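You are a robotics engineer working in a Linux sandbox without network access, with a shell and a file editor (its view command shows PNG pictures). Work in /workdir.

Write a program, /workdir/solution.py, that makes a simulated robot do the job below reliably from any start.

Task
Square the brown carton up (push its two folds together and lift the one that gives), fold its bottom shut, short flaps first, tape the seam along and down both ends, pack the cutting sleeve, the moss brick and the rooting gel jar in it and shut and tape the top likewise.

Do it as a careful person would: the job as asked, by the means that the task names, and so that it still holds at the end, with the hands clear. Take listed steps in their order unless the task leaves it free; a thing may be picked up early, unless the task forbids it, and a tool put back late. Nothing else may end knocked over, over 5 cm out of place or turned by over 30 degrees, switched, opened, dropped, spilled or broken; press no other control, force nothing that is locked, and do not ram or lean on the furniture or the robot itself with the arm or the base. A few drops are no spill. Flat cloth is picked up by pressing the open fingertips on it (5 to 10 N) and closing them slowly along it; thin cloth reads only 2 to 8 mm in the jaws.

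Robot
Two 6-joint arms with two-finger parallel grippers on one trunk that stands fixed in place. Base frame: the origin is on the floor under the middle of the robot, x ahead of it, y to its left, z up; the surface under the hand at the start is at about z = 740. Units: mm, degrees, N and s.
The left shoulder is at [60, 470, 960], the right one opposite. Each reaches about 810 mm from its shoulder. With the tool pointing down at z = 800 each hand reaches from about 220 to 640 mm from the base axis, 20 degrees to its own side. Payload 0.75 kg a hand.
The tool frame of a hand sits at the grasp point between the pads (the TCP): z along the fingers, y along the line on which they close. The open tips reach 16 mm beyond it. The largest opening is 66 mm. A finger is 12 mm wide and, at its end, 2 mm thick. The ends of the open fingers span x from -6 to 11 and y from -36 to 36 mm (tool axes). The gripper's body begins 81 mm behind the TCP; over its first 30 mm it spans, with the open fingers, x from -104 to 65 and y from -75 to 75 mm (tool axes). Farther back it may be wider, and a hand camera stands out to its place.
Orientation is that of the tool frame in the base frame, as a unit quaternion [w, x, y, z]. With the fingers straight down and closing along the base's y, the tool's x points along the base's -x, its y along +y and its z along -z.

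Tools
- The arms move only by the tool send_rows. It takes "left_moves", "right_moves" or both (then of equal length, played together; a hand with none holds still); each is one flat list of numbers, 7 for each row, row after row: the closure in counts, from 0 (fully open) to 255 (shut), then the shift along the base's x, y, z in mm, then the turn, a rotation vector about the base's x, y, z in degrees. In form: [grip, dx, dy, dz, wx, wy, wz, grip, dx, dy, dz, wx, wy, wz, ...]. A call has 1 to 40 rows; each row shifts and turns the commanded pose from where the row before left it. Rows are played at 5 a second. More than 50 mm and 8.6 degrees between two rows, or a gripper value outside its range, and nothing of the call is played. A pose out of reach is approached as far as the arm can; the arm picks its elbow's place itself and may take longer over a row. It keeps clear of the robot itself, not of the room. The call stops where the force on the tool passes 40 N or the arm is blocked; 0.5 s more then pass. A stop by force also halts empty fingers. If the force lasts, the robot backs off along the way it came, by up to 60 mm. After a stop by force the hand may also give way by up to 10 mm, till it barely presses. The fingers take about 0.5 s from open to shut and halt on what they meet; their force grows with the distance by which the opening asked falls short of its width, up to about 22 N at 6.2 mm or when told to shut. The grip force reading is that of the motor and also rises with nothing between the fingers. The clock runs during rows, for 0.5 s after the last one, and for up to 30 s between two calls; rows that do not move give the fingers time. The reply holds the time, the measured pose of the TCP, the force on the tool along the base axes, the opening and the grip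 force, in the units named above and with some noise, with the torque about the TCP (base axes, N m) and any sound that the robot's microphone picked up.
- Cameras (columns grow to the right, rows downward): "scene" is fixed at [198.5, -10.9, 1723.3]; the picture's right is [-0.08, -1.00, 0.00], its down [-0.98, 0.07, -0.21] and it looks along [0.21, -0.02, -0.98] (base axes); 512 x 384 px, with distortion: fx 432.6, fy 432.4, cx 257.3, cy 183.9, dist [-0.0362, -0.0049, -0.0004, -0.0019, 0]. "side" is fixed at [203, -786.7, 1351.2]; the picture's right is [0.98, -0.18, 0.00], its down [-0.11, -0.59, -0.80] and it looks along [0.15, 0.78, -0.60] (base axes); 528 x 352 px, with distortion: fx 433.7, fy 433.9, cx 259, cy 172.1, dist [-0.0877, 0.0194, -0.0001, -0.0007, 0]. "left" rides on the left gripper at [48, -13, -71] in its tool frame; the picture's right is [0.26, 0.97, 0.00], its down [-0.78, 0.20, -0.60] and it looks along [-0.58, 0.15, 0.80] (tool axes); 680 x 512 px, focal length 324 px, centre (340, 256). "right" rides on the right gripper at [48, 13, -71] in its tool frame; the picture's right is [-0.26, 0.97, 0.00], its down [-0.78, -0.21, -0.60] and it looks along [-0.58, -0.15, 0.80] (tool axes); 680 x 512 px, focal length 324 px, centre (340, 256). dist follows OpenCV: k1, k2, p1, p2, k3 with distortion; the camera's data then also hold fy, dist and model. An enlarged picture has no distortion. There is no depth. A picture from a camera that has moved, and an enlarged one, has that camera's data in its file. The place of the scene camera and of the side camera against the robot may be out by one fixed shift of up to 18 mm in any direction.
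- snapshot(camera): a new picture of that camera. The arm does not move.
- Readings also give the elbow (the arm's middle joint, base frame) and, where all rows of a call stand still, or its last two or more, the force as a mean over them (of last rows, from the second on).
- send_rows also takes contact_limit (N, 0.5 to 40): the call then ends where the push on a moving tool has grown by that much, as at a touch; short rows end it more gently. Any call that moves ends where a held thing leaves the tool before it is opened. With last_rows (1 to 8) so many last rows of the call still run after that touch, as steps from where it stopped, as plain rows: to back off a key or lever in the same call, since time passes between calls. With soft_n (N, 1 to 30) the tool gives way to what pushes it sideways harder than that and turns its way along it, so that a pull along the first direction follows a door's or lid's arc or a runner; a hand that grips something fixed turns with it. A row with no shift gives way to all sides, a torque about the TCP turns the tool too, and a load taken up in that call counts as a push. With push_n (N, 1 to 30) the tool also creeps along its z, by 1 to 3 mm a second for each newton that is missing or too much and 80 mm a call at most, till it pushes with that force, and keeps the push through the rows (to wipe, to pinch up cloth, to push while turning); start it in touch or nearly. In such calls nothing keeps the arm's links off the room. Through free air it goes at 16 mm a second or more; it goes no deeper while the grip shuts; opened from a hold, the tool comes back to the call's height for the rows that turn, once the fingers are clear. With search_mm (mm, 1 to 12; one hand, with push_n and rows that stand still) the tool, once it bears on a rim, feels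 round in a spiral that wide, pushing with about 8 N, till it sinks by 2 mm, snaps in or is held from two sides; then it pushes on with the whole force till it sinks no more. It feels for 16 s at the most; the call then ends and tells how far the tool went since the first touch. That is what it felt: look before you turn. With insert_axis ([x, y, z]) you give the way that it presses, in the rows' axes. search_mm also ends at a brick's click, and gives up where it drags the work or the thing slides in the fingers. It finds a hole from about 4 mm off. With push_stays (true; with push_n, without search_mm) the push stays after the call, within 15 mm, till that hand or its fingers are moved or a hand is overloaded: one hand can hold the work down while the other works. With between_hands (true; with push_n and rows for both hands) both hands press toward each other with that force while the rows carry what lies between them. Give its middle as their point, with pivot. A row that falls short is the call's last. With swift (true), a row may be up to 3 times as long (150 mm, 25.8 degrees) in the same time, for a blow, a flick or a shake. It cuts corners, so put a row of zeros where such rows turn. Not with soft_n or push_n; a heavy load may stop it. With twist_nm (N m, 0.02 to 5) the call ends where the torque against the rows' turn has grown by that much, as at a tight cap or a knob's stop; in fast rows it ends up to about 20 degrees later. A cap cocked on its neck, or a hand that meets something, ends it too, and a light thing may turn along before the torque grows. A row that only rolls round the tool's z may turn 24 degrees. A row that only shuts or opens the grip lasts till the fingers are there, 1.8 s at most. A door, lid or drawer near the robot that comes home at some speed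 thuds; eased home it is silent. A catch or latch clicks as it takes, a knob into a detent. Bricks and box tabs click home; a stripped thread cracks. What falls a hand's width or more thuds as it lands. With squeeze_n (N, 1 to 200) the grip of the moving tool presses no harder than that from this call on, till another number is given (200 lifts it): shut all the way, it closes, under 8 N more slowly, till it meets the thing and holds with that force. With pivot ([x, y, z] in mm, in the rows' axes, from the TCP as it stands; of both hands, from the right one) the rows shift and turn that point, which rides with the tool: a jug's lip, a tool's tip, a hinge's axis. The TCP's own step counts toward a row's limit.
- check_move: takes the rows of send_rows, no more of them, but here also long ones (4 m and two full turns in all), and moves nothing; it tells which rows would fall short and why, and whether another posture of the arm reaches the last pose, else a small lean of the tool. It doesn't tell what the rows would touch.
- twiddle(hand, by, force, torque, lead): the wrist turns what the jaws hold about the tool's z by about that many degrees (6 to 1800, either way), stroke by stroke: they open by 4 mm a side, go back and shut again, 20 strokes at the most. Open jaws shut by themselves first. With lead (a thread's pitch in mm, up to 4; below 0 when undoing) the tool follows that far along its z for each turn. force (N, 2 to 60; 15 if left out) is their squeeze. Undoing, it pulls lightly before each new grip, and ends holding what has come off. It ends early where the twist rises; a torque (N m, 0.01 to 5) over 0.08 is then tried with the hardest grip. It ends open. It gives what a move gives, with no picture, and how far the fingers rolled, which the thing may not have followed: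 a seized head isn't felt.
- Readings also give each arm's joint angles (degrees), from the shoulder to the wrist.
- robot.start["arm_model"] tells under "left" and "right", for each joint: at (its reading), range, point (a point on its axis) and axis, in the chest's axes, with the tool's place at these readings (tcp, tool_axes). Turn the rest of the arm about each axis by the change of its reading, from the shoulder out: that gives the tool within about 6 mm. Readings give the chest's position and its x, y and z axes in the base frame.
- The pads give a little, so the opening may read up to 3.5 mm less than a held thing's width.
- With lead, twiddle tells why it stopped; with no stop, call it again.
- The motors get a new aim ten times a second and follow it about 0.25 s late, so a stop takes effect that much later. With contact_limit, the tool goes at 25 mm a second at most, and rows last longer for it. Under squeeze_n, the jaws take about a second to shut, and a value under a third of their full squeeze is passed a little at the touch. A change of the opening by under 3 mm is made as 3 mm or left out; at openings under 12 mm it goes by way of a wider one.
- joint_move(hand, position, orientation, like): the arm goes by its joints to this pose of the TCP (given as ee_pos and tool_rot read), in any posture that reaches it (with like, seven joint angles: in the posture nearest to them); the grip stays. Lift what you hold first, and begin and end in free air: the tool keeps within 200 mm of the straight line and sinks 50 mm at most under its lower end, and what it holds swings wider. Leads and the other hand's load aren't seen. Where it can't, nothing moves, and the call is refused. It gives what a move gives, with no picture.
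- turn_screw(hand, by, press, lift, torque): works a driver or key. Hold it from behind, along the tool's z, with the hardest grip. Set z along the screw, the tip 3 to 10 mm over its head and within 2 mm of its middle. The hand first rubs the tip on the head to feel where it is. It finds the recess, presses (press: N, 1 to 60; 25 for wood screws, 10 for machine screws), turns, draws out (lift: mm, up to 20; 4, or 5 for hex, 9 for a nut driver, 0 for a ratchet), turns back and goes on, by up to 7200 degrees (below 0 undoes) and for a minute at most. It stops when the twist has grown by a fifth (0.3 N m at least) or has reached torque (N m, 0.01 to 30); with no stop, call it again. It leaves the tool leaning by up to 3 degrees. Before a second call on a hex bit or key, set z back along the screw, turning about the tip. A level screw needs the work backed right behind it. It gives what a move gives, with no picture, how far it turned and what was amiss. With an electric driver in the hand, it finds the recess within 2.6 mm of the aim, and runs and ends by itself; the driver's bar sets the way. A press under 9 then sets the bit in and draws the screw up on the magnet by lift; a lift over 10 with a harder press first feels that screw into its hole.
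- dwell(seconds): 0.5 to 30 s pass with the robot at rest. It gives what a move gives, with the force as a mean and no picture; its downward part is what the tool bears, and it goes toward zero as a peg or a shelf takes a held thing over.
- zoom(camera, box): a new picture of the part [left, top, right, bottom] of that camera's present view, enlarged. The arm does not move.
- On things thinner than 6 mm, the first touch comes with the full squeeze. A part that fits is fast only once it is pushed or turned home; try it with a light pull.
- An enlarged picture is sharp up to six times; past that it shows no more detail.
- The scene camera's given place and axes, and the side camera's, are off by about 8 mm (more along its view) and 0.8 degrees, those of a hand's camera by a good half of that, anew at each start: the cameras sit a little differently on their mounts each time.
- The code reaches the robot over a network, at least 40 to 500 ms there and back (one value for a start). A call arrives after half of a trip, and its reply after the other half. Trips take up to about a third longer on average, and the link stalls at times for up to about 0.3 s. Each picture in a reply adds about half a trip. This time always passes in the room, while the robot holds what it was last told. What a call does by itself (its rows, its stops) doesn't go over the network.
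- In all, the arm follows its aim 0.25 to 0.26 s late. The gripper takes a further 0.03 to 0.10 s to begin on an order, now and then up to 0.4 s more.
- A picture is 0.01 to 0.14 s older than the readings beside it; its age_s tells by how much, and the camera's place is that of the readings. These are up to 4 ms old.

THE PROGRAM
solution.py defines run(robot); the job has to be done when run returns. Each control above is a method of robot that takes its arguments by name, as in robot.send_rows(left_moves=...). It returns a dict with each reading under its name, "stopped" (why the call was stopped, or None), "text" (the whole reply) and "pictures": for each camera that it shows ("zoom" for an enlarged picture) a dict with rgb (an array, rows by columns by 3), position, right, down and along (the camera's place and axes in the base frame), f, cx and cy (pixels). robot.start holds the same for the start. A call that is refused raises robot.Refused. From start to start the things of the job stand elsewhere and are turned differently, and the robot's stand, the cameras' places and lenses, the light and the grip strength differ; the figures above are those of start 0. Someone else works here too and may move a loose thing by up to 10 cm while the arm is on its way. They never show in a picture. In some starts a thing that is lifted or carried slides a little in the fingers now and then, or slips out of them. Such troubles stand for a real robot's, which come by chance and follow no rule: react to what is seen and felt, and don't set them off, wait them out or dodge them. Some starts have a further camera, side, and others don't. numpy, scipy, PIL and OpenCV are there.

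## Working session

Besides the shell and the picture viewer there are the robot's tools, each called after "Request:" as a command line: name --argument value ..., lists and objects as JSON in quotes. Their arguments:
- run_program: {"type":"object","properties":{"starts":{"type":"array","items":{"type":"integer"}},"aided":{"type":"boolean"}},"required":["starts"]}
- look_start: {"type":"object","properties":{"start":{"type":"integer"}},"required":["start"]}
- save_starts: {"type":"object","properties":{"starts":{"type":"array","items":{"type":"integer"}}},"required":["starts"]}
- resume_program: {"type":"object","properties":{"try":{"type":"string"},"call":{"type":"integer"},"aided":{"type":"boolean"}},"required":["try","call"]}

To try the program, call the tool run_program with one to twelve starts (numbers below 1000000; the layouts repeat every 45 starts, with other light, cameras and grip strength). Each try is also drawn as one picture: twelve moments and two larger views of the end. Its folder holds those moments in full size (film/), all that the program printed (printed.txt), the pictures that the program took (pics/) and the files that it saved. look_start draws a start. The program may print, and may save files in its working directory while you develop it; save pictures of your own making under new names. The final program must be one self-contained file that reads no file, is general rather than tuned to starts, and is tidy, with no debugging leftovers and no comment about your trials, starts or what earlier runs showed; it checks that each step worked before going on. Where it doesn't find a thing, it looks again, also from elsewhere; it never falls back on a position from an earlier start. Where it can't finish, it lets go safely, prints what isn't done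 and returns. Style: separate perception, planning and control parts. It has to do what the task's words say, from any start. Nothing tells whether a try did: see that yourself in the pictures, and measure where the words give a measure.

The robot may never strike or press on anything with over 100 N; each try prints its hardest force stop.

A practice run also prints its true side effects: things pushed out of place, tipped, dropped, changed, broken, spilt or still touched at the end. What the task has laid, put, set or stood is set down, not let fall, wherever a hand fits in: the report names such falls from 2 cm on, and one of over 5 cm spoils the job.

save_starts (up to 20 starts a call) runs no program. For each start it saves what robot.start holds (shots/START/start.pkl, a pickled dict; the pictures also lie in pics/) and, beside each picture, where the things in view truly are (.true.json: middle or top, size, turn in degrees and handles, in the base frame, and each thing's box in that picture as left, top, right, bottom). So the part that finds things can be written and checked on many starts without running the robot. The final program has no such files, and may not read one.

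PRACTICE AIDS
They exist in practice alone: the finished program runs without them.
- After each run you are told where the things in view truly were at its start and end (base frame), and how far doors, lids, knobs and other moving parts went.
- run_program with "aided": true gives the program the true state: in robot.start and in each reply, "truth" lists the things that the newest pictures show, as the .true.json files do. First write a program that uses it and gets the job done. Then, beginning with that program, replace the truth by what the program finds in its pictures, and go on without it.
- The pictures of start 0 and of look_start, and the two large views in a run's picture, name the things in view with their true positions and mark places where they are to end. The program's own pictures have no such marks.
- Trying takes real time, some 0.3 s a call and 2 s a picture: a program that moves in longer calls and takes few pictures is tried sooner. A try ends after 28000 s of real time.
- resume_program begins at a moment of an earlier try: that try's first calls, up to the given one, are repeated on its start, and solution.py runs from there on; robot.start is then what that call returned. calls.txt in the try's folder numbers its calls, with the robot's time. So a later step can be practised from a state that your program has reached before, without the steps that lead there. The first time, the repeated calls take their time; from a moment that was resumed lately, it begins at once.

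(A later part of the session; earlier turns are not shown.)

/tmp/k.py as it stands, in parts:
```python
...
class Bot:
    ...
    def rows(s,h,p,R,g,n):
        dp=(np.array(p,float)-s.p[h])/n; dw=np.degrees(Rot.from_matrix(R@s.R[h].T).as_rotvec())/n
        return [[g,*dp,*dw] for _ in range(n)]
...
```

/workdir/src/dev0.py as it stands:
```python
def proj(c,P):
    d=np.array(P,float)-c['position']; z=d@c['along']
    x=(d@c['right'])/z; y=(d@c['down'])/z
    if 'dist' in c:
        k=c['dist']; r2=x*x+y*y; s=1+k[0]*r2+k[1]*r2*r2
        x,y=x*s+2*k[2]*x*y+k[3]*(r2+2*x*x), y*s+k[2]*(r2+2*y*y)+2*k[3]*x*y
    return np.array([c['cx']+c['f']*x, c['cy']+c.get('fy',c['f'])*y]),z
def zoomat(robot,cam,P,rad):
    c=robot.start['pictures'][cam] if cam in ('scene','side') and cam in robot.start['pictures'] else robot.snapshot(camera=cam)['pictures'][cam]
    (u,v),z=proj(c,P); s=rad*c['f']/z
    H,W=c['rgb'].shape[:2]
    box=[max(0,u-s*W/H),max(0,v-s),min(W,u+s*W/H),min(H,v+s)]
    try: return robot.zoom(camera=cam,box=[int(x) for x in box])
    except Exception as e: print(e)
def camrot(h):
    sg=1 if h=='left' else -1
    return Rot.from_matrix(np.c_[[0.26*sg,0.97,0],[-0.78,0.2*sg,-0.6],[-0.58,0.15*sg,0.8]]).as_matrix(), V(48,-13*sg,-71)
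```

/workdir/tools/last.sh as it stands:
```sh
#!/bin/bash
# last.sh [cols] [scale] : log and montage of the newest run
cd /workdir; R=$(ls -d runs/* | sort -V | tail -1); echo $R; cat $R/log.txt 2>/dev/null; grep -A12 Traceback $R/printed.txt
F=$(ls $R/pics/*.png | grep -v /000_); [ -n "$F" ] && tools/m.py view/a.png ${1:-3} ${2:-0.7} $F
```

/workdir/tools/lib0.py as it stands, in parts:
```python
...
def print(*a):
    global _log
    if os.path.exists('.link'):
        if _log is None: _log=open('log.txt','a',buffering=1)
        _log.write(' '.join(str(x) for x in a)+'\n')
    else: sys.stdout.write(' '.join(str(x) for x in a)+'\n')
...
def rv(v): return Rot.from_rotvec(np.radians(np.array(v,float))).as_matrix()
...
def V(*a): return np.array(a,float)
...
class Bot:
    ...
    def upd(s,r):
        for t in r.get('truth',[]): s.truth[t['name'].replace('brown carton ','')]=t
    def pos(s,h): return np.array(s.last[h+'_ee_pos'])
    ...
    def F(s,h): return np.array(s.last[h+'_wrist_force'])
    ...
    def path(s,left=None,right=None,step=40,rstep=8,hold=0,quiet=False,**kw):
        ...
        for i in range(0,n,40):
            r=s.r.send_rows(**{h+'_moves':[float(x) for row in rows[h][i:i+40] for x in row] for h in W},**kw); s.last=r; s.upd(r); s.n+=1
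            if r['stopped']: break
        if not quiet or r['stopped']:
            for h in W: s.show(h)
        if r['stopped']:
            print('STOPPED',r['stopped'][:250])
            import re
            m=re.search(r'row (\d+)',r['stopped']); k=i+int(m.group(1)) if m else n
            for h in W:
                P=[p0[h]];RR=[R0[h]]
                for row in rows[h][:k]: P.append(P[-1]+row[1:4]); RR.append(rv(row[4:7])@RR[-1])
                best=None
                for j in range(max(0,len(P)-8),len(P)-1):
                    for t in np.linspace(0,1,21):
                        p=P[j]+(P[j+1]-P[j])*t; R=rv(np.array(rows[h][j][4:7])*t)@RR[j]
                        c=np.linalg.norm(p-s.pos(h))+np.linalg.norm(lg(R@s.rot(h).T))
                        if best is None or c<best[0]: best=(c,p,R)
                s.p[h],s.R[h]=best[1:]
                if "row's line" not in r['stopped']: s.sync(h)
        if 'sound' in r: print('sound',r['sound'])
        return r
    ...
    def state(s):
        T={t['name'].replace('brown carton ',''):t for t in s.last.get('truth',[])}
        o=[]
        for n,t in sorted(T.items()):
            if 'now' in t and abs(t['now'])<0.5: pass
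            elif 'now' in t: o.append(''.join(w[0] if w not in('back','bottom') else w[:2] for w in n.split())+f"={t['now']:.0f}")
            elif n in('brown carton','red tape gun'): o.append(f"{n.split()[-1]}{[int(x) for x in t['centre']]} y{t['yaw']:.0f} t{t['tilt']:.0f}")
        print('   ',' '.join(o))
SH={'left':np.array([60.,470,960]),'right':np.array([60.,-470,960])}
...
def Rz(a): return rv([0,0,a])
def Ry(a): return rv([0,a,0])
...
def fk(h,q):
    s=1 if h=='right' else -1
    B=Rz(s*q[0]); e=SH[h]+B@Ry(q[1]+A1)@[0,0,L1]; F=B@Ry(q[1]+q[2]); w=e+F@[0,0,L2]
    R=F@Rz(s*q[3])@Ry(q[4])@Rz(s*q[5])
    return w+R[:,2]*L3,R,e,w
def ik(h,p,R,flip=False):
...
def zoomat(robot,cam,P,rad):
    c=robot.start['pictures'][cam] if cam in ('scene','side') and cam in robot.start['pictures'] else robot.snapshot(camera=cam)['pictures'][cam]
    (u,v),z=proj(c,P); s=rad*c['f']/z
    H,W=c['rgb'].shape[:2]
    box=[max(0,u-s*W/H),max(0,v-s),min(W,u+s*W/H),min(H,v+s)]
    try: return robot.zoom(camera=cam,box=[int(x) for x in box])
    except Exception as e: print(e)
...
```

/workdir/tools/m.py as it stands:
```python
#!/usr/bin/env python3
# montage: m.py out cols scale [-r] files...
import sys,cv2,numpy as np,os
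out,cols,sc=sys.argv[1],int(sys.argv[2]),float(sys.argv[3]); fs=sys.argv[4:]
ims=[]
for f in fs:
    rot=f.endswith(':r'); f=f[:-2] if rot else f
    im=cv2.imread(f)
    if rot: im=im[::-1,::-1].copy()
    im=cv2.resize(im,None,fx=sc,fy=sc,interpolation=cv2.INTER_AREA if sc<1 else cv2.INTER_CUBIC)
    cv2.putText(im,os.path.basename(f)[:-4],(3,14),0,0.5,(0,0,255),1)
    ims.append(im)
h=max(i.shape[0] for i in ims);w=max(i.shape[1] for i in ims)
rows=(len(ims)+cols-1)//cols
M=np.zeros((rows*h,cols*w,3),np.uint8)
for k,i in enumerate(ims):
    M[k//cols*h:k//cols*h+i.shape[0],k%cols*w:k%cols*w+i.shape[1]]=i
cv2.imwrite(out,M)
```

```bash
cd /workdir && tools/last.sh 3 0.7
```

```text
runs/021_start43
    baw=178 carton[430, -145, 742] y-90 t0 lw=2 gun[472, -242, 967] y-8 t73
[1] r cmd [ 430. -150. 1100.] err [-1.3  1.2 -2.4] rot [-0.5  0.4  0. ] F [-5.2 -6.6 -7.5] w 21.8
  gun [475.0, -139.0, 966.0] -6.0 73 [[446.0, -153.0, 1056.0]] [810.0, 1122.0] ['red tape gun'] 21
[3] r cmd [ 430. -150. 1080.] err [-0.7  1.9 -1.4] rot [-0.5 -0.2  0. ] F [-13.9 -10.7 -12.9] w 21.8
  gun [436.0, -138.0, 941.0] -70.0 89 [[434.0, -152.0, 1035.0]] [785.0, 1096.0] ['red tape gun'] 21
[4] l cmd [400. -40. 950.] err [-3.3  1.1  3.7] rot [ 0.2 -0.1  0.3] F [-1.9  1.4  0.8] w 0.0
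[5] l cmd [400. -60. 770.] err [-3.8  5.7  0.7] rot [0.2 0.4 0.6] F [-5.5  8.   3.5] w 0.0
[6] l cmd [400. -60. 745.] err [-0.9  1.3 13.1] rot [-0.9 -0.1  0.7] F [-6.   8.1 11.6] w 0.0
[7] r cmd [ 430. -230. 1040.] err [0.1 4.  2.8] rot [ 0.  -0.5  0. ] F [ 9.2  6.3 12.7] w 21.8
  gun [436.0, -215.0, 905.0] -64.0 89 [[435.0, -230.0, 999.0]] [749.0, 1060.0] ['red tape gun'] 21
[8] r cmd [ 430. -230. 1000.] err [-0.8  1.8 16.2] rot [ 0.6 -1.9  0.1] F [ 2.   2.9 13.8] w 29.6
  gun [433.0, -253.0, 884.0] -92.0 90 [[433.0, -241.0, 979.0]] [719.0, 1049.0] ['red tape gun'] 21
[11] r cmd [ 430. -250. 1000.] err [0.  2.8 1.1] rot [-0.6 -0.5  0.1] F [8.5 7.  9.6] w 33.5
  gun [433.0, -286.0, 874.0] -92.0 90 [[434.0, -264.0, 966.0]] [708.0, 1039.0] ['red tape gun'] 19
    baw=178 carton[433, -150, 742] y-90 t0 lw=2 gun[433, -286, 874] y-92 t90
[12] r cmd [ 430. -270. 1000.] err [1.2 1.7 0.6] rot [-0.6 -0.3  0.1] F [8.9 6.2 8.7] w 33.5
  gun [434.0, -307.0, 873.0] -92.0 90 [[435.0, -285.0, 966.0]] [708.0, 1039.0] ['red tape gun'] 19
    baw=178 carton[433, -150, 742] y-90 t0 lw=2 gun[434, -307, 873] y-92 t90
[13] r cmd [ 430. -290. 1000.] err [ 0.4  0.4 -5.7] rot [-1.   0.7  0. ] F [10.   4.3  4.8] w 31.9
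  gun [431.0, -324.0, 865.0] -95.0 91 [[433.0, -305.0, 958.0]] [699.0, 1031.0] ['red tape gun'] 19
    baw=178 carton[433, -150, 742] y-91 t0 lw=2 gun[431, -324, 865] y-95 t91
[14] r cmd [ 430. -310. 1000.] err [ 0.5  2.9 -2.1] rot [-0.6  0.3  0. ] F [9.3 5.7 4.3] w 30.9
  gun [431.0, -337.0, 867.0] -95.0 91 [[434.0, -321.0, 961.0]] [701.0, 1034.0] ['red tape gun'] 19
    baw=178 carton[433, -150, 742] y-91 t0 lw=2 gun[431, -337, 867] y-95 t91
[15] r cmd [ 430. -330. 1000.] err [ 1.1  1.6 -1.6] rot [-0.5  0.2  0.1] F [9.  5.3 4.9] w 30.8
  gun [432.0, -358.0, 868.0] -95.0 91 [[434.0, -342.0, 962.0]] [702.0, 1034.0] ['red tape gun'] 19
    baw=178 carton[433, -150, 742] y-91 t0 lw=2 gun[432, -358, 868] y-95 t91
[19] r cmd [ 430. -340. 1020.] err [-0.9  0.2 -9.1] rot [-0.8  1.1 -0.3] F [-0.1  0.4 -3.8] w 26.8
  gun [431.0, -357.0, 876.0] -95.0 91 [[433.0, -350.0, 971.0]] [712.0, 1041.0] ['red tape gun'] 19
    baw=178 carton[433, -150, 742] y-91 t0 lw=2 gun[431, -357, 876] y-95 t91
[20] r cmd [ 430. -350. 1040.] err [ -0.4   1.5 -12.8] rot [-0.6  1.9 -0.1] F [-0.3  0.5 -9.2] w 23.0
  gun [432.0, -351.0, 891.0] -99.0 91 [[433.0, -355.0, 986.0]] [730.0, 1053.0] ['red tape gun'] 19
    baw=178 carton[433, -150, 742] y-91 t0 lw=2 gun[432, -351, 891] y-99 t91
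[21] r cmd [ 430. -360. 1060.] err [  1.9   2.1 -14.3] rot [-0.6  2.1 -0.1] F [ 1.9  0.2 -9. ] w 22.4
  gun [433.0, -355.0, 909.0] -104.0 91 [[435.0, -363.0, 1004.0]] [749.0, 1069.0] ['red tape gun'] 19
    baw=178 carton[433, -150, 742] y-91 t0 lw=2 gun[433, -355, 909] y-104 t91
time_s: 47.7
left_ee_pos: [400.5, -60.1, 758.1]
left_tool_rot: [0.005, -0.006, 0.937, -0.35]
left_wrist_force: [-1.9, 2.8, 10.3]
left_ft_torque: [0.03, 0.05, -0.06]
left_gripper_width: 0.0
left_grip_force: 16.3
left_joint angles: [49.8, 54.8, 0.0, 71.0, 52.7, 31.3, 9.6]
left_elbow: [240.9, 257.0, 1084.1]
right_ee_pos: [431.9, -357.9, 1045.7]
right_tool_rot: [-0.018, 0.001, 1.0, -0.005]
right_wrist_force: [1.9, 0.2, -9.0]
right_ft_torque: [-0.02, -0.16, -0.06]
right_gripper_width: 22.4
right_grip_force: 20.3
right_joint angles: [16.7, 7.1, 0.0, 83.9, 0.1, 91.2, 16.8]
right_elbow: [151.9, -442.1, 1250.0]
right joints allow a turn about the tool's z of: [150.0, -190.0]
chest position: [-0.2, 0.1, 960.1]
chest axes: [[1.0, 0.0, 0.0001], [0.0, 1.0, 0.0], [-0.0001, 0.0, 1.0]]
```

View /workdir/view/a.png

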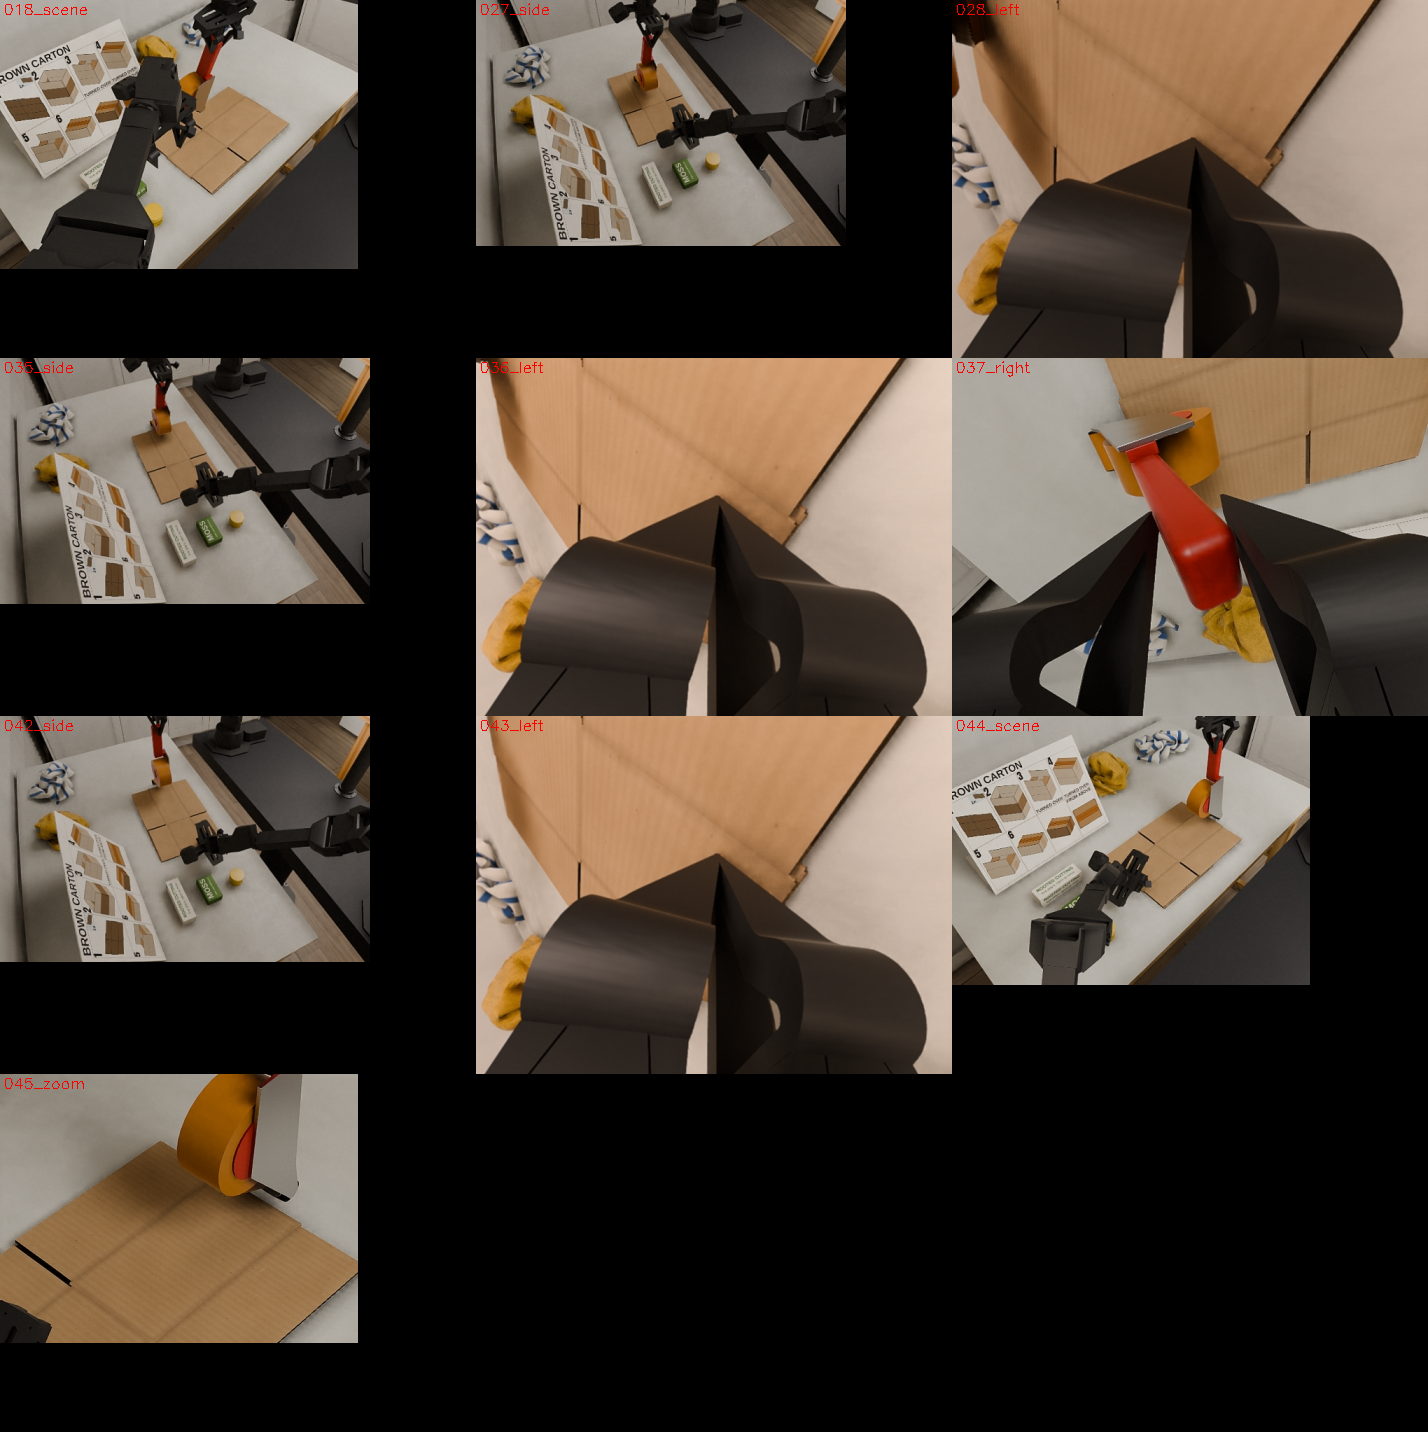

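```bash
cd /workdir
cat > /tmp/a.py <<'E'
import sys; sys.path.insert(0,'/workdir/tools')
from lib0 import *
from scipy.optimize import least_squares
np.set_printoptions(precision=2, suppress=True, linewidth=200)
for run in ('018_start43','018_start9'):
    D=pickle.load(open(f'runs/{run}/D.pkl','rb'))
    for h in H:
        d=[x for x in D if x[0]==h]
        P=[fk(h,x[1]) for x in d]; qm=np.array([x[2] for x in d])
        qm2=np.array([ik(h,x[5],x[6]) for x in d])
        def model(x,out=False):
            qc=np.array([ik(h,p[0]+x[:3],p[1]@rv(x[3:6])) for p in P])
            dq=np.diff(qm2,axis=0); e=(qm2-qc)[1:]; s=np.sign(dq)*(np.abs(dq)>0.15)
            r=np.array([np.hypot(*(p[3]-SH[h])[:2]) for p in P])[1:]/400-1
            pr=-s*(x[6:12]+np.outer(r,x[12:18]))
            res=(e-pr)*(s!=0)
            return res if out else res.ravel()
        x=least_squares(model,np.zeros(18),loss='soft_l1',f_scale=0.2).x
        print(run,h,'off',x[:6],'delta',x[6:12],'slope',x[12:],'res',model(x,True).std(0), np.abs(qm-qm2).max(0))
E
python /tmp/a.py
```

```text
018_start43 left off [ 1.71  0.37  6.44  0.82 -0.58  0.07] delta [0.14 0.55 0.37 0.18 0.2  0.17] slope [ 0.01 -0.88 -0.03 -0.05  0.06  0.6 ] res [0.13 0.52 0.21 0.29 0.19 0.32] [0.1  0.2  0.24 0.2  0.19 0.23]
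018_start43 right off [ 1.71  0.1   7.76 -0.64 -0.83  0.01] delta [0.11 0.19 0.33 0.17 0.19 0.19] slope [ 0.09 -1.18  0.5   0.06  0.05 -0.09] res [0.08 0.86 0.26 0.21 0.22 0.24] [0.14 0.24 0.32 0.19 0.24 0.17]
018_start9 left off [ 0.59  1.1   3.74  0.31 -0.7   0.16] delta [0.11 0.66 0.35 0.21 0.24 0.15] slope [-0.08 -0.7  -0.39 -0.23  0.29  0.58] res [0.15 0.5  0.29 0.31 0.21 0.32] [0.11 0.17 0.29 0.17 0.17 0.27]
018_start9 right off [-0.08 -0.79  8.36 -1.05 -0.39 -0.03] delta [0.17 0.42 0.39 0.18 0.17 0.16] slope [ 0.09 -1.09  0.35  0.05  0.21  0.2 ] res [0.1  0.76 0.3  0.25 0.23 0.25] [0.1  0.22 0.38 0.14 0.22 0.22]
```

```bash
cd /workdir && cat > /tmp/a.py <<'E'
import sys; sys.path.insert(0,'/workdir/tools')
from lib0 import *
from scipy.optimize import least_squares
np.set_printoptions(precision=2, suppress=True, linewidth=200)
for run in ('018_start43','018_start9'):
    D=pickle.load(open(f'runs/{run}/D.pkl','rb'))
    for h in H:
        d=[x for x in D if x[0]==h]
        P=[fk(h,x[1]) for x in d]
        qm=np.array([ik(h,x[5],x[6]) for x in d])
        ok=np.arange(1,len(d))%11!=0
        r=np.array([np.hypot(*(p[3]-SH[h])[:2]) for p in P])[1:]/400-1
        def model(x,out=False):
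            qc=np.array([ik(h,p[0]+x[:3],p[1]@rv(x[3:6])) for p in P])[1:]
            de=x[6:12]+np.outer(r,[0,x[12],0,0,0,0]); qc[:,1]+=x[13]*r+x[14]
            res=(qm[1:]-np.clip(qm[:-1],qc-de,qc+de))[ok]
            return res if out else np.r_[res.ravel(),x[:3]*0.03]
        x=least_squares(model,np.r_[np.zeros(6),np.ones(6)*0.2,0,0,0],loss='soft_l1',f_scale=0.2).x
        print(run,h,'off',x[:6],'delta',x[6:12],'slope',x[12:],'res',model(x,True).std(0))
E
python /tmp/a.py
```

```text
018_start43 left off [ 0.66  1.15  9.48  1.1  -0.77 -0.03] delta [0.18 0.9  0.39 0.17 0.24 0.24] slope [0.72 1.48 1.31] res [0.14 0.14 0.18 0.18 0.16 0.18]
018_start43 right off [ 0.81 -0.54  9.93 -0.73 -0.98  0.06] delta [0.11 1.02 0.37 0.16 0.24 0.18] slope [0.53 1.26 1.45] res [0.08 0.12 0.28 0.18 0.25 0.2 ]
018_start9 left off [-0.54  1.99  6.84  0.59 -0.89  0.06] delta [0.17 0.94 0.37 0.19 0.27 0.21] slope [0.48 1.49 1.31] res [0.15 0.14 0.22 0.2  0.19 0.21]
018_start9 right off [-1.36 -1.89 11.62 -1.15 -0.61  0.05] delta [0.17 0.95 0.42 0.19 0.2  0.18] slope [0.8  1.1  1.51] res [0.09 0.17 0.29 0.19 0.25 0.18]
```

```bash
cd /workdir && cat > /tmp/a.py <<'E'
import sys; sys.path.insert(0,'/workdir/tools')
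from lib0 import *
from scipy.optimize import least_squares
np.set_printoptions(precision=2, suppress=True, linewidth=200)
def lev(h,q):
    p,R,e,w=fk(h,q); s=1 if h=='right' else -1
    B=Rz(s*q[0]); F=B@Ry(q[1]+q[2]); c=w+R[:,2]*100
    g=V(0,0,-1)
    t=lambda ax,o,pt: ax@np.cross(pt-o,g)/400
    a1=B[:,1]; a3=F[:,2]*s; a4=(F@Rz(s*q[3]))[:,1]
    return np.array([0,t(a1,SH[h],(e*0.4+c*0.6)),t(a1,e,c*0.7+e*0.3),t(a3,w,c),t(a4,w,c),0])
S=[]
for run in ('018_start43','018_start9'):
    D=pickle.load(open(f'runs/{run}/D.pkl','rb'))
    for h in H:
        d=[x for x in D if x[0]==h]
        P=[fk(h,x[1]) for x in d]
        qm=np.array([ik(h,x[5],x[6]) for x in d])
        ok=np.arange(1,len(d))%11!=0
        T=np.array([lev(h,q) for q in qm])[1:]
        def model(x,out=False):
            qc=np.array([ik(h,p[0]+x[:3],p[1]@rv(x[3:6])) for p in P])[1:]
            de=x[6:12]+np.abs(T)*np.r_[0,x[12:14],0,0,0]; qc+=T*np.r_[0,x[14:18],0]
            res=(qm[1:]-np.clip(qm[:-1],qc-de,qc+de))[ok]
            return res if out else np.r_[res.ravel(),x[:3]*0.03]
        x=least_squares(model,np.r_[np.zeros(6),np.ones(6)*0.2,np.zeros(6)],loss='soft_l1',f_scale=0.2).x
        print(run,h,'off',x[:6],'delta',x[6:12],'slope',x[12:14],'sag',x[14:],'res',model(x,True).std(0),T.mean(0))
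E
python /tmp/a.py
```

```text
018_start43 left off [ 1.36  0.72  9.59  1.08 -0.75 -0.04] delta [0.17 0.29 0.45 0.17 0.23 0.24] slope [ 0.86 -0.16] sag [1.66 0.54 1.26 1.68] res [0.14 0.13 0.17 0.14 0.15 0.17] [ 0.    0.66  0.46  0.02 -0.06  0.  ]
018_start43 right off [ 2.09  0.37  8.79 -0.72 -0.9   0.07] delta [0.11 0.56 0.32 0.14 0.21 0.19] slope [0.65 0.11] sag [1.43 0.98 2.07 0.9 ] res [0.08 0.12 0.24 0.11 0.22 0.2 ] [ 0.    0.79  0.47  0.02 -0.04  0.  ]
018_start9 left off [ 0.12  1.57  6.84  0.59 -0.87  0.05] delta [ 0.15  0.53 -0.01  0.19  0.26  0.22] slope [0.57 0.8 ] sag [1.68 0.45 1.53 1.08] res [0.15 0.13 0.21 0.15 0.18 0.2 ] [ 0.    0.66  0.46  0.02 -0.06  0.  ]
018_start9 right off [-0.75 -1.49 10.71 -1.11 -0.55  0.03] delta [0.17 0.18 0.35 0.16 0.19 0.18] slope [1.06 0.16] sag [1.75 0.33 2.01 0.12] res [0.1  0.17 0.29 0.13 0.24 0.18] [ 0.    0.79  0.47  0.02 -0.04  0.  ]
```

```bash
cd /workdir && cat > src/base1.py <<'E'
import os, sys, json, pickle, math, time, re, numpy as np, cv2
from scipy.spatial.transform import Rotation as Rot
from scipy.optimize import least_squares
np.set_printoptions(precision=1, suppress=True, linewidth=200)
_log=None
def print(*a):
    global _log
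    if os.path.exists('.link'):
        if _log is None: _log=open('log.txt','a',buffering=1)
        _log.write(' '.join(str(x) for x in a)+'\n')
    else: sys.stdout.write(' '.join(str(x) for x in a)+'\n')
def q2R(q): return Rot.from_quat([q[1],q[2],q[3],q[0]]).as_matrix()
def R2q(R):
    q=Rot.from_matrix(R).as_quat(); return [float(q[3]),float(q[0]),float(q[1]),float(q[2])]
def rv(v): return cv2.Rodrigues(np.radians(np.array(v,float)))[0]
def lg(R): return np.degrees(Rot.from_matrix(R).as_rotvec())
def V(*a): return np.array(a,float)
norm=np.linalg.norm
def unit(v):
    v=np.array(v,float); return v/norm(v)
def frame(z,x):
    z=unit(z); x=np.array(x,float); x=unit(x-z*(x@z)); return np.c_[x,np.cross(z,x),z]
def sind(a): return math.sin(math.radians(a))
def cosd(a): return math.cos(math.radians(a))
DOWN=frame([0,0,-1],[-1,0,0])
H=('left','right')
def levers(h,q):
    p,R,e,w=fk(h,q); s=1 if h=='right' else -1
    B=Rz(s*q[0]); F=B@Ry(q[1]+q[2]); c=w+R[:,2]*100
    t=lambda ax,o,pt: (ax[1]*(pt[0]-o[0])-ax[0]*(pt[1]-o[1]))/400
    return np.array([0,t(B[:,1],SH[h],e*0.4+c*0.6),t(B[:,1],e,c*0.7+e*0.3),t(F[:,2]*s,w,c),t((F@Rz(s*q[3]))[:,1],w,c),0])
SAG=V(0,1.6,0.6,1.7,1.0,0)
def ikn(h,p,R,q0):
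    a=ik(h,p,R)
    if a is None: return None
    b=ik(h,p,R,True)
    for q in (a,b): q[[3,5]]+=360*np.round((q0[[3,5]]-q[[3,5]])/360)
    return a if np.abs(a-q0).sum()<=np.abs(b-q0).sum() else b
class Bot:
    def __init__(s,robot):
        s.r=robot; s.last=robot.start; s.n=0; s.truth={}
        s.p={};s.R={};s.q={};s.s={};s.cp={};s.cR={};s.bp={};s.bR={}
        for h in H:
            s.p[h]=s.pos(h); s.R[h]=s.rot(h); s.q[h]=ikn(h,s.p[h],s.R[h],s.Q(h)); s.s[h]=np.zeros(6)
            s.cp[h],s.cR[h]=fk(h,s.q[h]-SAG*levers(h,s.q[h]))[:2]; s.bp[h]=np.zeros(3); s.bR[h]=np.eye(3)
        s.g={h:(0 if s.last[h+'_gripper_width']>64 else 255) for h in H}
        s.upd(s.last); s.base=0
        f=globals().get('RESUME')
        if f: s.__dict__.update(f); s.truth.update({t['name'].replace('brown carton ',''):t for t in s.last.get('truth',[])})
    def save(s,tag):
        d={k:getattr(s,k) for k in ('p','R','q','s','cp','cR','bp','bR','g','truth')}; d['base']=s.base+s.n
        d['mem']=getattr(s,'mem',{})
        pickle.dump(d,open(f'st_{tag}.pkl','wb')); print('== saved',tag,'call',d['base'])
    def upd(s,r):
        for t in r.get('truth',[]): s.truth[t['name'].replace('brown carton ','')]=t
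    def pos(s,h): return np.array(s.last[h+'_ee_pos'])
    def rot(s,h): return q2R(s.last[h+'_tool_rot'])
    def Q(s,h): return np.array(s.last[h+'_joint angles'])[[0,1,3,4,5,6]]
    def F(s,h): return np.array(s.last[h+'_wrist_force'])
    def W(s,h): return s.last[h+'_gripper_width']
    def err(s,h): return s.pos(h)-s.p[h]
    def aim(s,h,p,R):
        q=ikn(h,p+s.bp[h],R@s.bR[h],s.q[h])
        if q is None: raise RuntimeError(f'unreachable {h} {p}')
        if (q<QLO).any() or (q>QHI).any(): print('!! limit',h,p,q)
        s.s[h]=np.clip(s.s[h]+(q-s.q[h])/0.15,-1,1); s.q[h]=q
        T=levers(h,q); de=V(0.15,0.4+0.75*abs(T[1]),0.36,0.17,0.22,0.2)*0.95
        pc,Rc=fk(h,q-SAG*T+de*s.s[h])[:2]
        row=np.r_[pc-s.cp[h],lg(Rc@s.cR[h].T)]; s.cp[h],s.cR[h]=pc,Rc
        return row
    def path(s,left=None,right=None,step=30,rstep=6.5,hold=0,quiet=True,**kw):
        W={h:w for h,w in zip(H,(left,right)) if w}
        N=max(len(w) for w in W.values()); rows={h:[] for h in W}; tr={h:[(s.cp[h],s.cR[h])] for h in W}
        for i in range(N):
            seg={}
            for h,w in W.items():
                e=list(w[min(i,len(w)-1)])+[None]*2
                p=s.p[h] if e[0] is None else np.array(e[0],float); R=s.R[h] if e[1] is None else e[1]; g=s.g[h] if e[2] is None else e[2]
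                seg[h]=(s.p[h],s.R[h],p-s.p[h],lg(R@s.R[h].T),s.g[h],g); s.p[h],s.R[h],s.g[h]=p,R,g
            n=max([1]+[int(np.ceil(max(norm(e[2])/step,norm(e[3])/rstep)-1e-6)) for e in seg.values()])
            for k in range(1,n+1):
                rr={h:s.aim(h,p+d*k/n,rv(w*k/n)@R) for h,(p,R,d,w,g0,g) in seg.items()}
                m=max([1]+[int(np.ceil(max(norm(x[:3])/49,norm(x[3:])/8.5))) for x in rr.values()])
                for h in W:
                    g0,g=seg[h][4:]
                    if kw.get('ramp'): g=g0+(g-g0)*k/n
                    for j in range(m):
                        rows[h].append([g,*(rr[h]/m)]); a,b=tr[h][-1]; tr[h].append((a+rr[h][:3]/m,rv(rr[h][3:]/m)@b))
        kw.pop('ramp',None)
        for h in W: rows[h]+=[[s.g[h],0,0,0,0,0,0]]*hold; tr[h]+=[tr[h][-1]]*hold
        n=len(rows[h])
        for i in range(0,n,40):
            r=s.r.send_rows(**{h+'_moves':[float(x) for row in rows[h][i:i+40] for x in row] for h in W},**kw); s.last=r; s.upd(r); s.n+=1
            if r['stopped']: break
        if not quiet or r['stopped']:
            for h in W: s.show(h)
        if r['stopped']:
            print('STOPPED',r['stopped'][:250])
            m=re.search(r'row (\d+)',r['stopped']); k=i+int(m.group(1)) if m else n
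            for h in W:
                s.p[h],s.R[h]=s.pos(h),s.rot(h); s.q[h]=ikn(h,s.p[h],s.R[h],s.Q(h))
                if "row's line" in r['stopped']:
                    T=tr[h][max(0,k-7):k+1]
                    c=[(a[0]+(b[0]-a[0])*t,rv(lg(b[1]@a[1].T)*t)@a[1]) for a,b in zip(T,T[1:]) for t in np.linspace(0,1,11)]
                    s.cp[h],s.cR[h]=min(c,key=lambda e:norm(e[0]-s.p[h])+norm(lg(e[1]@s.R[h].T)))
                else: s.cp[h],s.cR[h]=s.p[h],s.R[h]
        if 'sound' in r: print('sound',r['sound'])
        return r
    def show(s,h):
        print(f"[{s.base+s.n}]",h[0],'want',s.p[h],'err',s.err(h),'rot',lg(s.rot(h)@s.R[h].T),'F',s.F(h),'w',s.W(h))
    def go(s,h,p=None,R=None,g=None,**kw): return s.path(**{h:[(p,R,g)]},**kw)
    def by(s,h,d,**kw): return s.go(h,s.p[h]+d,**kw)
    def settle(s,*hs,n=2,tol=1.2):
        for i in range(n):
            W={}
            for h in hs:
                e=s.err(h); w=lg(s.rot(h).T@s.R[h])
                if norm(e)>tol or norm(w)>0.7: s.bp[h]=s.bp[h]-e; s.bR[h]=s.bR[h]@rv(w); W[h]=[(None,)]
            if not W: break
            s.path(**W)
    def snap(s,cam):
        r=s.r.snapshot(camera=cam); s.upd(r); s.n+=1; return r
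    def zoom(s,cam,P,rad):
        r=zoomat(s.r,cam,P,rad); s.n+=1+(cam in H)
        if r: s.upd(r)
        return r
    def state(s):
        T={t['name'].replace('brown carton ',''):t for t in s.last.get('truth',[])}
        o=[]
        for n,t in sorted(T.items()):
            if 'now' in t and abs(t['now'])<0.5: pass
            elif 'now' in t: o.append(''.join(w[0] if w not in('back','bottom') else w[:2] for w in n.split())+f"={t['now']:.0f}")
            elif n in('brown carton','red tape gun'): o.append(f"{n.split()[-1]}{[int(x) for x in t['centre']]} y{t['yaw']:.0f} t{t['tilt']:.0f}")
        print('   ',' '.join(o))
E
cat > src/kin0.py <<'E'
SH={'left':np.array([60.,470,960]),'right':np.array([60.,-470,960])}
L1=math.hypot(300,60); A1=math.degrees(math.atan2(60,300)); L2=300.; L3=199.8
QLO=np.array([-175,-104,2,-175,-105,-175.]); QHI=np.array([175,70,178,175,126,175.])
def Rz(a): c,s=cosd(a),sind(a); return np.array([[c,-s,0],[s,c,0],[0,0,1]])
def Ry(a): c,s=cosd(a),sind(a); return np.array([[c,0,s],[0,1,0],[-s,0,c]])
def Rx(a): c,s=cosd(a),sind(a); return np.array([[1,0,0],[0,c,-s],[0,s,c]])
def fk(h,q):
    s=1 if h=='right' else -1
    B=Rz(s*q[0]); e=SH[h]+(B@Ry(q[1]+A1))[:,2]*L1; F=B@Ry(q[1]+q[2]); w=e+F[:,2]*L2
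    R=F@Rz(s*q[3])@Ry(q[4])@Rz(s*q[5])
    return w+R[:,2]*L3,R,e,w
def ik(h,p,R,flip=False):
    s=1 if h=='right' else -1
    w=np.array(p,float)-R[:,2]*L3-SH[h]; r=math.hypot(w[0],w[1]); d=math.hypot(r,w[2])
    c=(d*d-L1*L1-L2*L2)/(2*L1*L2)
    if c>1: return None
    el=math.acos(c); a=math.atan2(r,w[2])-math.atan2(L2*math.sin(el),L1+L2*math.cos(el))
    q0=math.degrees(math.atan2(w[1],w[0])); q1=math.degrees(a)-A1; q2=math.degrees(el)+A1
    M=(Rz(q0)@Ry(q1+q2)).T@R
    b=math.acos(np.clip(M[2,2],-1,1)); a3=math.atan2(M[1,2],M[0,2]); a5=math.atan2(M[2,1],-M[2,0])
    if flip: b,a3,a5=-b,a3+math.pi,a5+math.pi
    wrap=lambda x:(math.degrees(x)+180)%360-180
    return np.array([s*q0,q1,q2,s*wrap(a3),math.degrees(b),s*wrap(a5)])
E
cat > mk.sh <<'E'
#!/bin/bash
# mk.sh exp.py [state.pkl]
cd /workdir; cat src/base1.py src/kin0.py src/dev0.py > tools/lib0.py; cat tools/lib0.py > solution.py
if [ -n "$2" ]; then python - "$2" >> solution.py <<'P'
import sys,base64
print("import base64\nRESUME=pickle.loads(base64.b64decode(%r))"%base64.b64encode(open(sys.argv[1],'rb').read()))
P
fi
cat "$1" >> solution.py
E
cat > exp/e9.py <<'E'
def run(robot):
    b=Bot(robot); b.state()
    RL=frame([0,-sind(25),-cosd(25)],[-1,0,0]); RR=frame([0,sind(25),-cosd(25)],[-1,0,0])
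    R={'left':RL,'right':RR}; T={'left':V(0,33,16),'right':V(0,-33,16)}
    def pr(h,tip,RR=None): return V(*tip)-(R[h] if RR is None else RR)@T[h]
    def tip(h): return b.pos(h)+b.rot(h)@T[h]
    def th(): return b.truth['left wall']['now']
    b.path(left=[(pr('left',[430,-25,900]),RL,0)],right=[(pr('right',[430,-413,900]),RR,0)],quiet=False)
    b.settle('left','right'); b.show('left'); b.show('right')
    b.path(left=[(pr('left',[430,-28,760]),RL)],right=[(pr('right',[430,-413,760]),RR,0)],quiet=False)
    b.settle('left','right'); b.show('left'); b.show('right')
    b.snap('scene')
    b.path(left=[(pr('left',[430,-28,730]),RL)],right=[(pr('right',[430,-413,747]),RR,0)],step=5,quiet=False)
    print('tips',tip('left'),tip('right'))
    b.path(left=[(b.p['left']+[0,-4,0],)],right=[(b.p['right']+[0,20,0],)],step=4)
    print('touch',tip('left'),tip('right'),b.F('left'),b.F('right')); b.state()
    b.go('right',b.p['right']+[0,2,30],step=8)
    for i in range(6):
        print('tips',tip('left'),tip('right'),b.F('left'),b.F('right')); b.state()
        if th()>4: break
        b.path(right=[(b.p['right']+[0,6,0],)],step=4)
    else: return
    b.show('left'); b.show('right')
    b.save('open')
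    b.snap('left'); b.snap('right'); b.snap('side')
E
./mk.sh exp/e9.py
```

```text
(no output)
```

Request:
run_program --starts '[43]' --aided true

```text
start 43: the program ran to its end; ended at 14 s after 14 calls; force stops 0; side effects: swap carton is still touched; swap carton right is still touched; swap carton back is still touched; picture: runs/022_start43/film.png
truly, at the start (base frame, mm): brown carton middle [430.0, -145.0, 742.0], turned -90.0 degrees; cutting sleeve middle [560.0, 120.0, 759.0], turned -90.0 degrees; brown carton inside top [385.0, -145.0, 818.0], turned -90.0 degrees; moss brick middle [460.0, 120.0, 756.0], turned -90.0 degrees; rooting gel jar middle [360.0, 120.0, 760.0], turned -90.0 degrees; brown carton front bottom flap middle [341.0, -145.0, 742.0], turned to 0.0 degrees (shut 90.0, open 0.0); brown carton left bottom flap middle [345.0, -110.0, 748.0], turned to 0.0 degrees (shut 90.0, open 0.0); brown carton back bottom flap middle [341.0, -295.0, 751.0], turned to 0.0 degrees (shut 90.0, open 0.0); brown carton left wall middle [430.0, -110.0, 748.0], turned to 2.0 degrees (shut 90.0, open 0.0); brown carton back wall middle [430.0, -295.0, 751.0], turned to 178.0 degrees (shut 90.0, open 0.0); brown carton front top flap middle [519.0, -145.0, 742.0], turned to 0.0 degrees (shut 90.0, open 0.0); brown carton left top flap middle [515.0, -110.0, 748.0], turned to 0.0 degrees (shut 90.0, open 0.0); brown carton back top flap middle [519.0, -295.0, 751.0], turned to 0.0 degrees (shut 90.0, open 0.0); red tape gun middle [470.0, -560.0, 769.0], turned 0.0 degrees
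truly, at the end (base frame, mm): brown carton middle [431.0, -144.0, 742.0], turned -90.0 degrees; cutting sleeve middle [560.0, 120.0, 759.0], turned -90.0 degrees; brown carton inside top [386.0, -144.0, 819.0], turned -90.0 degrees; moss brick middle [460.0, 120.0, 756.0], turned -90.0 degrees; rooting gel jar middle [360.0, 120.0, 760.0], turned -90.0 degrees; brown carton left wall middle [431.0, -107.0, 762.0], turned to 12.6 degrees (shut 90.0, open 0.0); brown carton back wall middle [431.0, -290.0, 778.0], turned to 167.4 degrees (shut 90.0, open 0.0); brown carton left top flap middle [516.0, -107.0, 762.0], turned to 0.0 degrees (shut 90.0, open 0.0); brown carton left bottom flap middle [346.0, -107.0, 762.0], turned to 0.0 degrees (shut 90.0, open 0.0); brown carton right top flap middle [516.0, -327.0, 758.0], turned to -0.0 degrees (shut 90.0, open 0.0); brown carton right bottom flap middle [346.0, -328.0, 758.0], turned to -0.0 degrees (shut 90.0, open 0.0); brown carton back top flap middle [520.0, -290.0, 778.0], turned to 0.0 degrees (shut 90.0, open 0.0); brown carton front top flap middle [520.0, -144.0, 742.0], turned to 0.0 degrees (shut 90.0, open 0.0); brown carton back bottom flap middle [342.0, -290.0, 778.0], turned to 0.0 degrees (shut 90.0, open 0.0); brown carton front bottom flap middle [342.0, -144.0, 742.0], turned to 0.0 degrees (shut 90.0, open 0.0); red tape gun middle [470.0, -560.0, 769.0], turned 0.0 degrees
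truly, parts that move: brown carton front bottom flap turns from 90 (shut) to 0 (open) degrees: 0 at the start, 0 to 0 on the way, 0 at the end; brown carton left bottom flap turns from 90 (shut) to 0 (open) degrees: 0 at the start, 0 to 0 on the way, 0 at the end; brown carton back bottom flap turns from 90 (shut) to 0 (open) degrees: 0 at the start, 0 to 0 on the way, 0 at the end; brown carton left wall turns from 90 (shut) to 0 (open) degrees: 2 at the start, 2 to 12.6 on the way, 12.6 at the end; brown carton back wall turns from 90 (shut) to 0 (open) degrees: 178 at the start, 167.4 to 178 on the way, 167.4 at the end; brown carton front top flap turns from 90 (shut) to 0 (open) degrees: 0 at the start, 0 to 0 on the way, 0 at the end; brown carton left top flap turns from 90 (shut) to 0 (open) degrees: 0 at the start, 0 to 0 on the way, 0 at the end; brown carton back top flap turns from 90 (shut) to 0 (open) degrees: 0 at the start, 0 to 0 on the way, 0 at the end
```

```bash
cd /workdir && tools/last.sh 2 0.8
```

```text
runs/022_start43
    baw=178 carton[430, -145, 742] y-90 t0 lw=2 gun[470, -560, 769] y0 t0
[1] l want [430.  -48.1 928.4] err [-0.1  1.3 -1.8] rot [ 0.6  0.1 -0. ] F [-10.6  12.5  -2. ] w 66.0
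[1] r want [ 430.  -389.9  928.4] err [-1.4  0.9 -1.4] rot [-0.4  0.2  0. ] F [-7.9  0.9 -1. ] w 66.0
[3] l want [430.  -48.1 928.4] err [0.1 0.  0.7] rot [-0.1 -0.  -0.1] F [ 11.3 -14.1   0.3] w 66.0
[3] r want [ 430.  -389.9  928.4] err [ 2.1 -0.2 -0.8] rot [ 0.2 -0.3 -0.2] F [ 7.2 -0.8 -0.4] w 66.0
[4] l want [430.  -51.1 788.4] err [ 0.6 -0.3  2.9] rot [-0.2  0.   0. ] F [ 2.  -2.6  1.9] w 66.0
[4] r want [ 430.  -389.9  788.4] err [1.6 0.9 2. ] rot [ 0.2 -0.7 -0. ] F [ 2.1 -0.1  4.4] w 66.0
[6] l want [430.  -51.1 788.4] err [ 0.4 -0.3 -0.4] rot [-0.1  0.   0.1] F [-1.1  2.2  2.1] w 66.0
[6] r want [ 430.  -389.9  788.4] err [ 0.6 -0.   0.6] rot [-0.   0.6  0.1] F [-1.7  0.8 -3.1] w 66.0
[8] l want [430.  -51.1 758.4] err [-0.3 -1.2  9.1] rot [-0.4  0.3  0.4] F [-10.9  14.7  14.8] w 66.0
[8] r want [ 430.  -389.9  775.4] err [ 4.  -0.   2.3] rot [-0.  -0.3  0.2] F [-1.8 -0.5  3. ] w 66.0
tips [429.4 -29.4 738.9] [ 434.2 -413.1  749.3]
touch [431.5 -31.6 738.9] [ 433.7 -405.6  747.9] [-14.7  21.9  13.6] [ -6.4 -11.3   6.8]
    baw=178 carton[431, -144, 742] y-90 t0 lw=2 gun[470, -560, 769] y0 t0
tips [431.5 -31.6 738.9] [ 433.2 -403.5  774.9] [-14.9  20.9  14.3] [ 0.7 -9.4 -4.6]
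    baw=178 carton[431, -144, 749] y-90 t4 lw=2 gun[470, -560, 769] y0 t0
tips [431.6 -31.6 738.9] [ 433.8 -401.1  775.5] [-14.   19.5  13.8] [ -1.8 -14.4  -3.1]
    baw=168 carton[431, -144, 742] y-90 t0 lw=12 gun[470, -560, 769] y0 t0
[11] l want [430.  -55.1 758.4] err [1.6 0.4 9. ] rot [-0.1 -0.2  0.3] F [-14.   19.5  13.8] w 66.0
[11] r want [ 430.  -361.9  805.4] err [  3.9 -15.5  -1.9] rot [-1.1 -0.  -0.4] F [ -1.8 -14.4  -3.1] w 66.0
== saved open call 11
```

```bash
cd /workdir && cat > exp/e10.py <<'E'
def run(robot):
    b=Bot(robot); b.state()
    T={'left':V(0,33,16),'right':V(0,-33,16)}
    RR=b.R['right']
    def tip(h): return b.pos(h)+b.rot(h)@T[h]
    def th(): return b.truth['left wall']['now']
    tl=b.p['left']+b.R['left']@T['left']
    c=np.array(b.truth['brown carton']['centre']); B=V(c[0],c[1]-110,743.5); A=B+[0,220,0]
    def C(a): return B+V(0,-150*cosd(a),150*sind(a))
    def goal(a,pre): return C(a)+unit(A-C(a))*pre+[0,-4,2]-RR@T['right']
    b.go('right',goal(15,24),step=5); b.state()
    RL=frame([0,-sind(43),-cosd(43)],[-1,0,0])
    W=[]
    for t in np.linspace(0,1,9)[1:]:
        R=frame([0,-sind(25+18*t),-cosd(25+18*t)],[-1,0,0]); W.append((tl-R@V(0,33*(1-t),16),R,255*t))
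    b.path(left=W,step=4,ramp=True); T['left']=V(0,0,16)
    print(tip('left')); b.show('left'); b.state()
    for a,pre in ((22,25),(30,25),(40,22),(55,20),(70,18),(80,18),(90,18)):
        b.go('right',goal(a,pre),step=8); print(a,th(),'tip',tip('right')-C(th()),'err',b.err('right'),b.F('right'),'L',tip('left'),b.F('left')); b.state()
    b.save('up')
    b.zoom('scene',[430,-150,800],200); b.snap('side')
    for a,pre in ((90,10),(85,5),(80,0),(70,0),(60,0),(50,0),(40,0)):
        b.go('right',goal(a,pre),step=8); print(a,th(),'tip',tip('right')-C(th()),'err',b.err('right'),b.F('right'))
    b.by('right',[0,-30,60]); b.state()
    for i in range(2): b.last=robot.dwell(seconds=10); b.state()
    b.zoom('scene',[430,-150,800],200)
E
./mk.sh exp/e10.py runs/022_start43/st_open.pkl
```

```text
(no output)
```

Request:
resume_program --try "022_start43" --call 11 --aided true

```text
start 43: the program ran to its end; ended at 59 s after 24 calls; force stops 0; side effects: swap moss is still touched; picture: runs/023_start43/film.png
truly, at the start (base frame, mm): brown carton middle [430.0, -145.0, 742.0], turned -90.0 degrees; cutting sleeve middle [560.0, 120.0, 759.0], turned -90.0 degrees; brown carton inside top [385.0, -145.0, 818.0], turned -90.0 degrees; moss brick middle [460.0, 120.0, 756.0], turned -90.0 degrees; rooting gel jar middle [360.0, 120.0, 760.0], turned -90.0 degrees; brown carton front bottom flap middle [341.0, -145.0, 742.0], turned to 0.0 degrees (shut 90.0, open 0.0); brown carton left bottom flap middle [345.0, -110.0, 748.0], turned to 0.0 degrees (shut 90.0, open 0.0); brown carton back bottom flap middle [341.0, -295.0, 751.0], turned to 0.0 degrees (shut 90.0, open 0.0); brown carton left wall middle [430.0, -110.0, 748.0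], turned to 2.0 degrees (shut 90.0, open 0.0); brown carton back wall middle [430.0, -295.0, 751.0], turned to 178.0 degrees (shut 90.0, open 0.0); brown carton front top flap middle [519.0, -145.0, 742.0], turned to 0.0 degrees (shut 90.0, open 0.0); brown carton left top flap middle [515.0, -110.0, 748.0], turned to 0.0 degrees (shut 90.0, open 0.0); brown carton back top flap middle [519.0, -295.0, 751.0], turned to 0.0 degrees (shut 90.0, open 0.0); red tape gun middle [470.0, -560.0, 769.0], turned 0.0 degrees
truly, at the end (base frame, mm): brown carton middle [442.0, -145.0, 742.0], turned -94.0 degrees; cutting sleeve middle [560.0, 120.0, 759.0], turned -90.0 degrees; brown carton inside top [397.0, -142.0, 818.0], turned -94.0 degrees; moss brick middle [466.0, 139.0, 756.0], turned -91.0 degrees; rooting gel jar middle [360.0, 120.0, 760.0], turned -90.0 degrees; brown carton left wall middle [445.0, -94.0, 790.0], turned to 36.4 degrees (shut 90.0, open 0.0); brown carton left bottom flap middle [360.0, -89.0, 790.0], turned to 0.1 degrees (shut 90.0, open 0.0); brown carton left top flap middle [530.0, -99.0, 790.0], turned to 0.1 degrees (shut 90.0, open 0.0); brown carton front bottom flap middle [353.0, -139.0, 742.0], turned to 0.0 degrees (shut 90.0, open 0.0); brown carton back wall middle [434.0, -265.0, 835.0], turned to 143.6 degrees (shut 90.0, open 0.0); brown carton front top flap middle [530.0, -150.0, 742.0], turned to 0.6 degrees (shut 90.0, open 0.0); brown carton right wall middle [431.0, -316.0, 787.0], turned to 36.4 degrees (shut 90.0, open 0.0); brown carton back top flap middle [523.0, -271.0, 835.0], turned to 0.0 degrees (shut 90.0, open 0.0); brown carton right top flap middle [516.0, -321.0, 787.0], turned to -0.0 degrees (shut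 90.0, open 0.0); brown carton back bottom flap middle [346.0, -260.0, 835.0], turned to 0.0 degrees (shut 90.0, open 0.0); brown carton right bottom flap middle [346.0, -311.0, 787.0], turned to 0.0 degrees (shut 90.0, open 0.0)
truly, parts that move: brown carton front bottom flap turns from 90 (shut) to 0 (open) degrees: 0 at the start, 0 to 0 on the way, 0 at the end; brown carton left bottom flap turns from 90 (shut) to 0 (open) degrees: 0 at the start, 0 to 0.1 on the way, 0.1 at the end; brown carton back bottom flap turns from 90 (shut) to 0 (open) degrees: 0 at the start, 0 to 0 on the way, 0 at the end; brown carton left wall turns from 90 (shut) to 0 (open) degrees: 2 at the start, 2 to 93.8 on the way, 36.4 at the end; brown carton back wall turns from 90 (shut) to 0 (open) degrees: 178 at the start, 86.2 to 178 on the way, 143.6 at the end; brown carton front top flap turns from 90 (shut) to 0 (open) degrees: 0 at the start, 0 to 0.6 on the way, 0.6 at the end; brown carton left top flap turns from 90 (shut) to 0 (open) degrees: 0 at the start, 0 to 0.1 on the way, 0.1 at the end; brown carton back top flap turns from 90 (shut) to 0 (open) degrees: 0 at the start, 0 to 0 on the way, 0 at the end
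```

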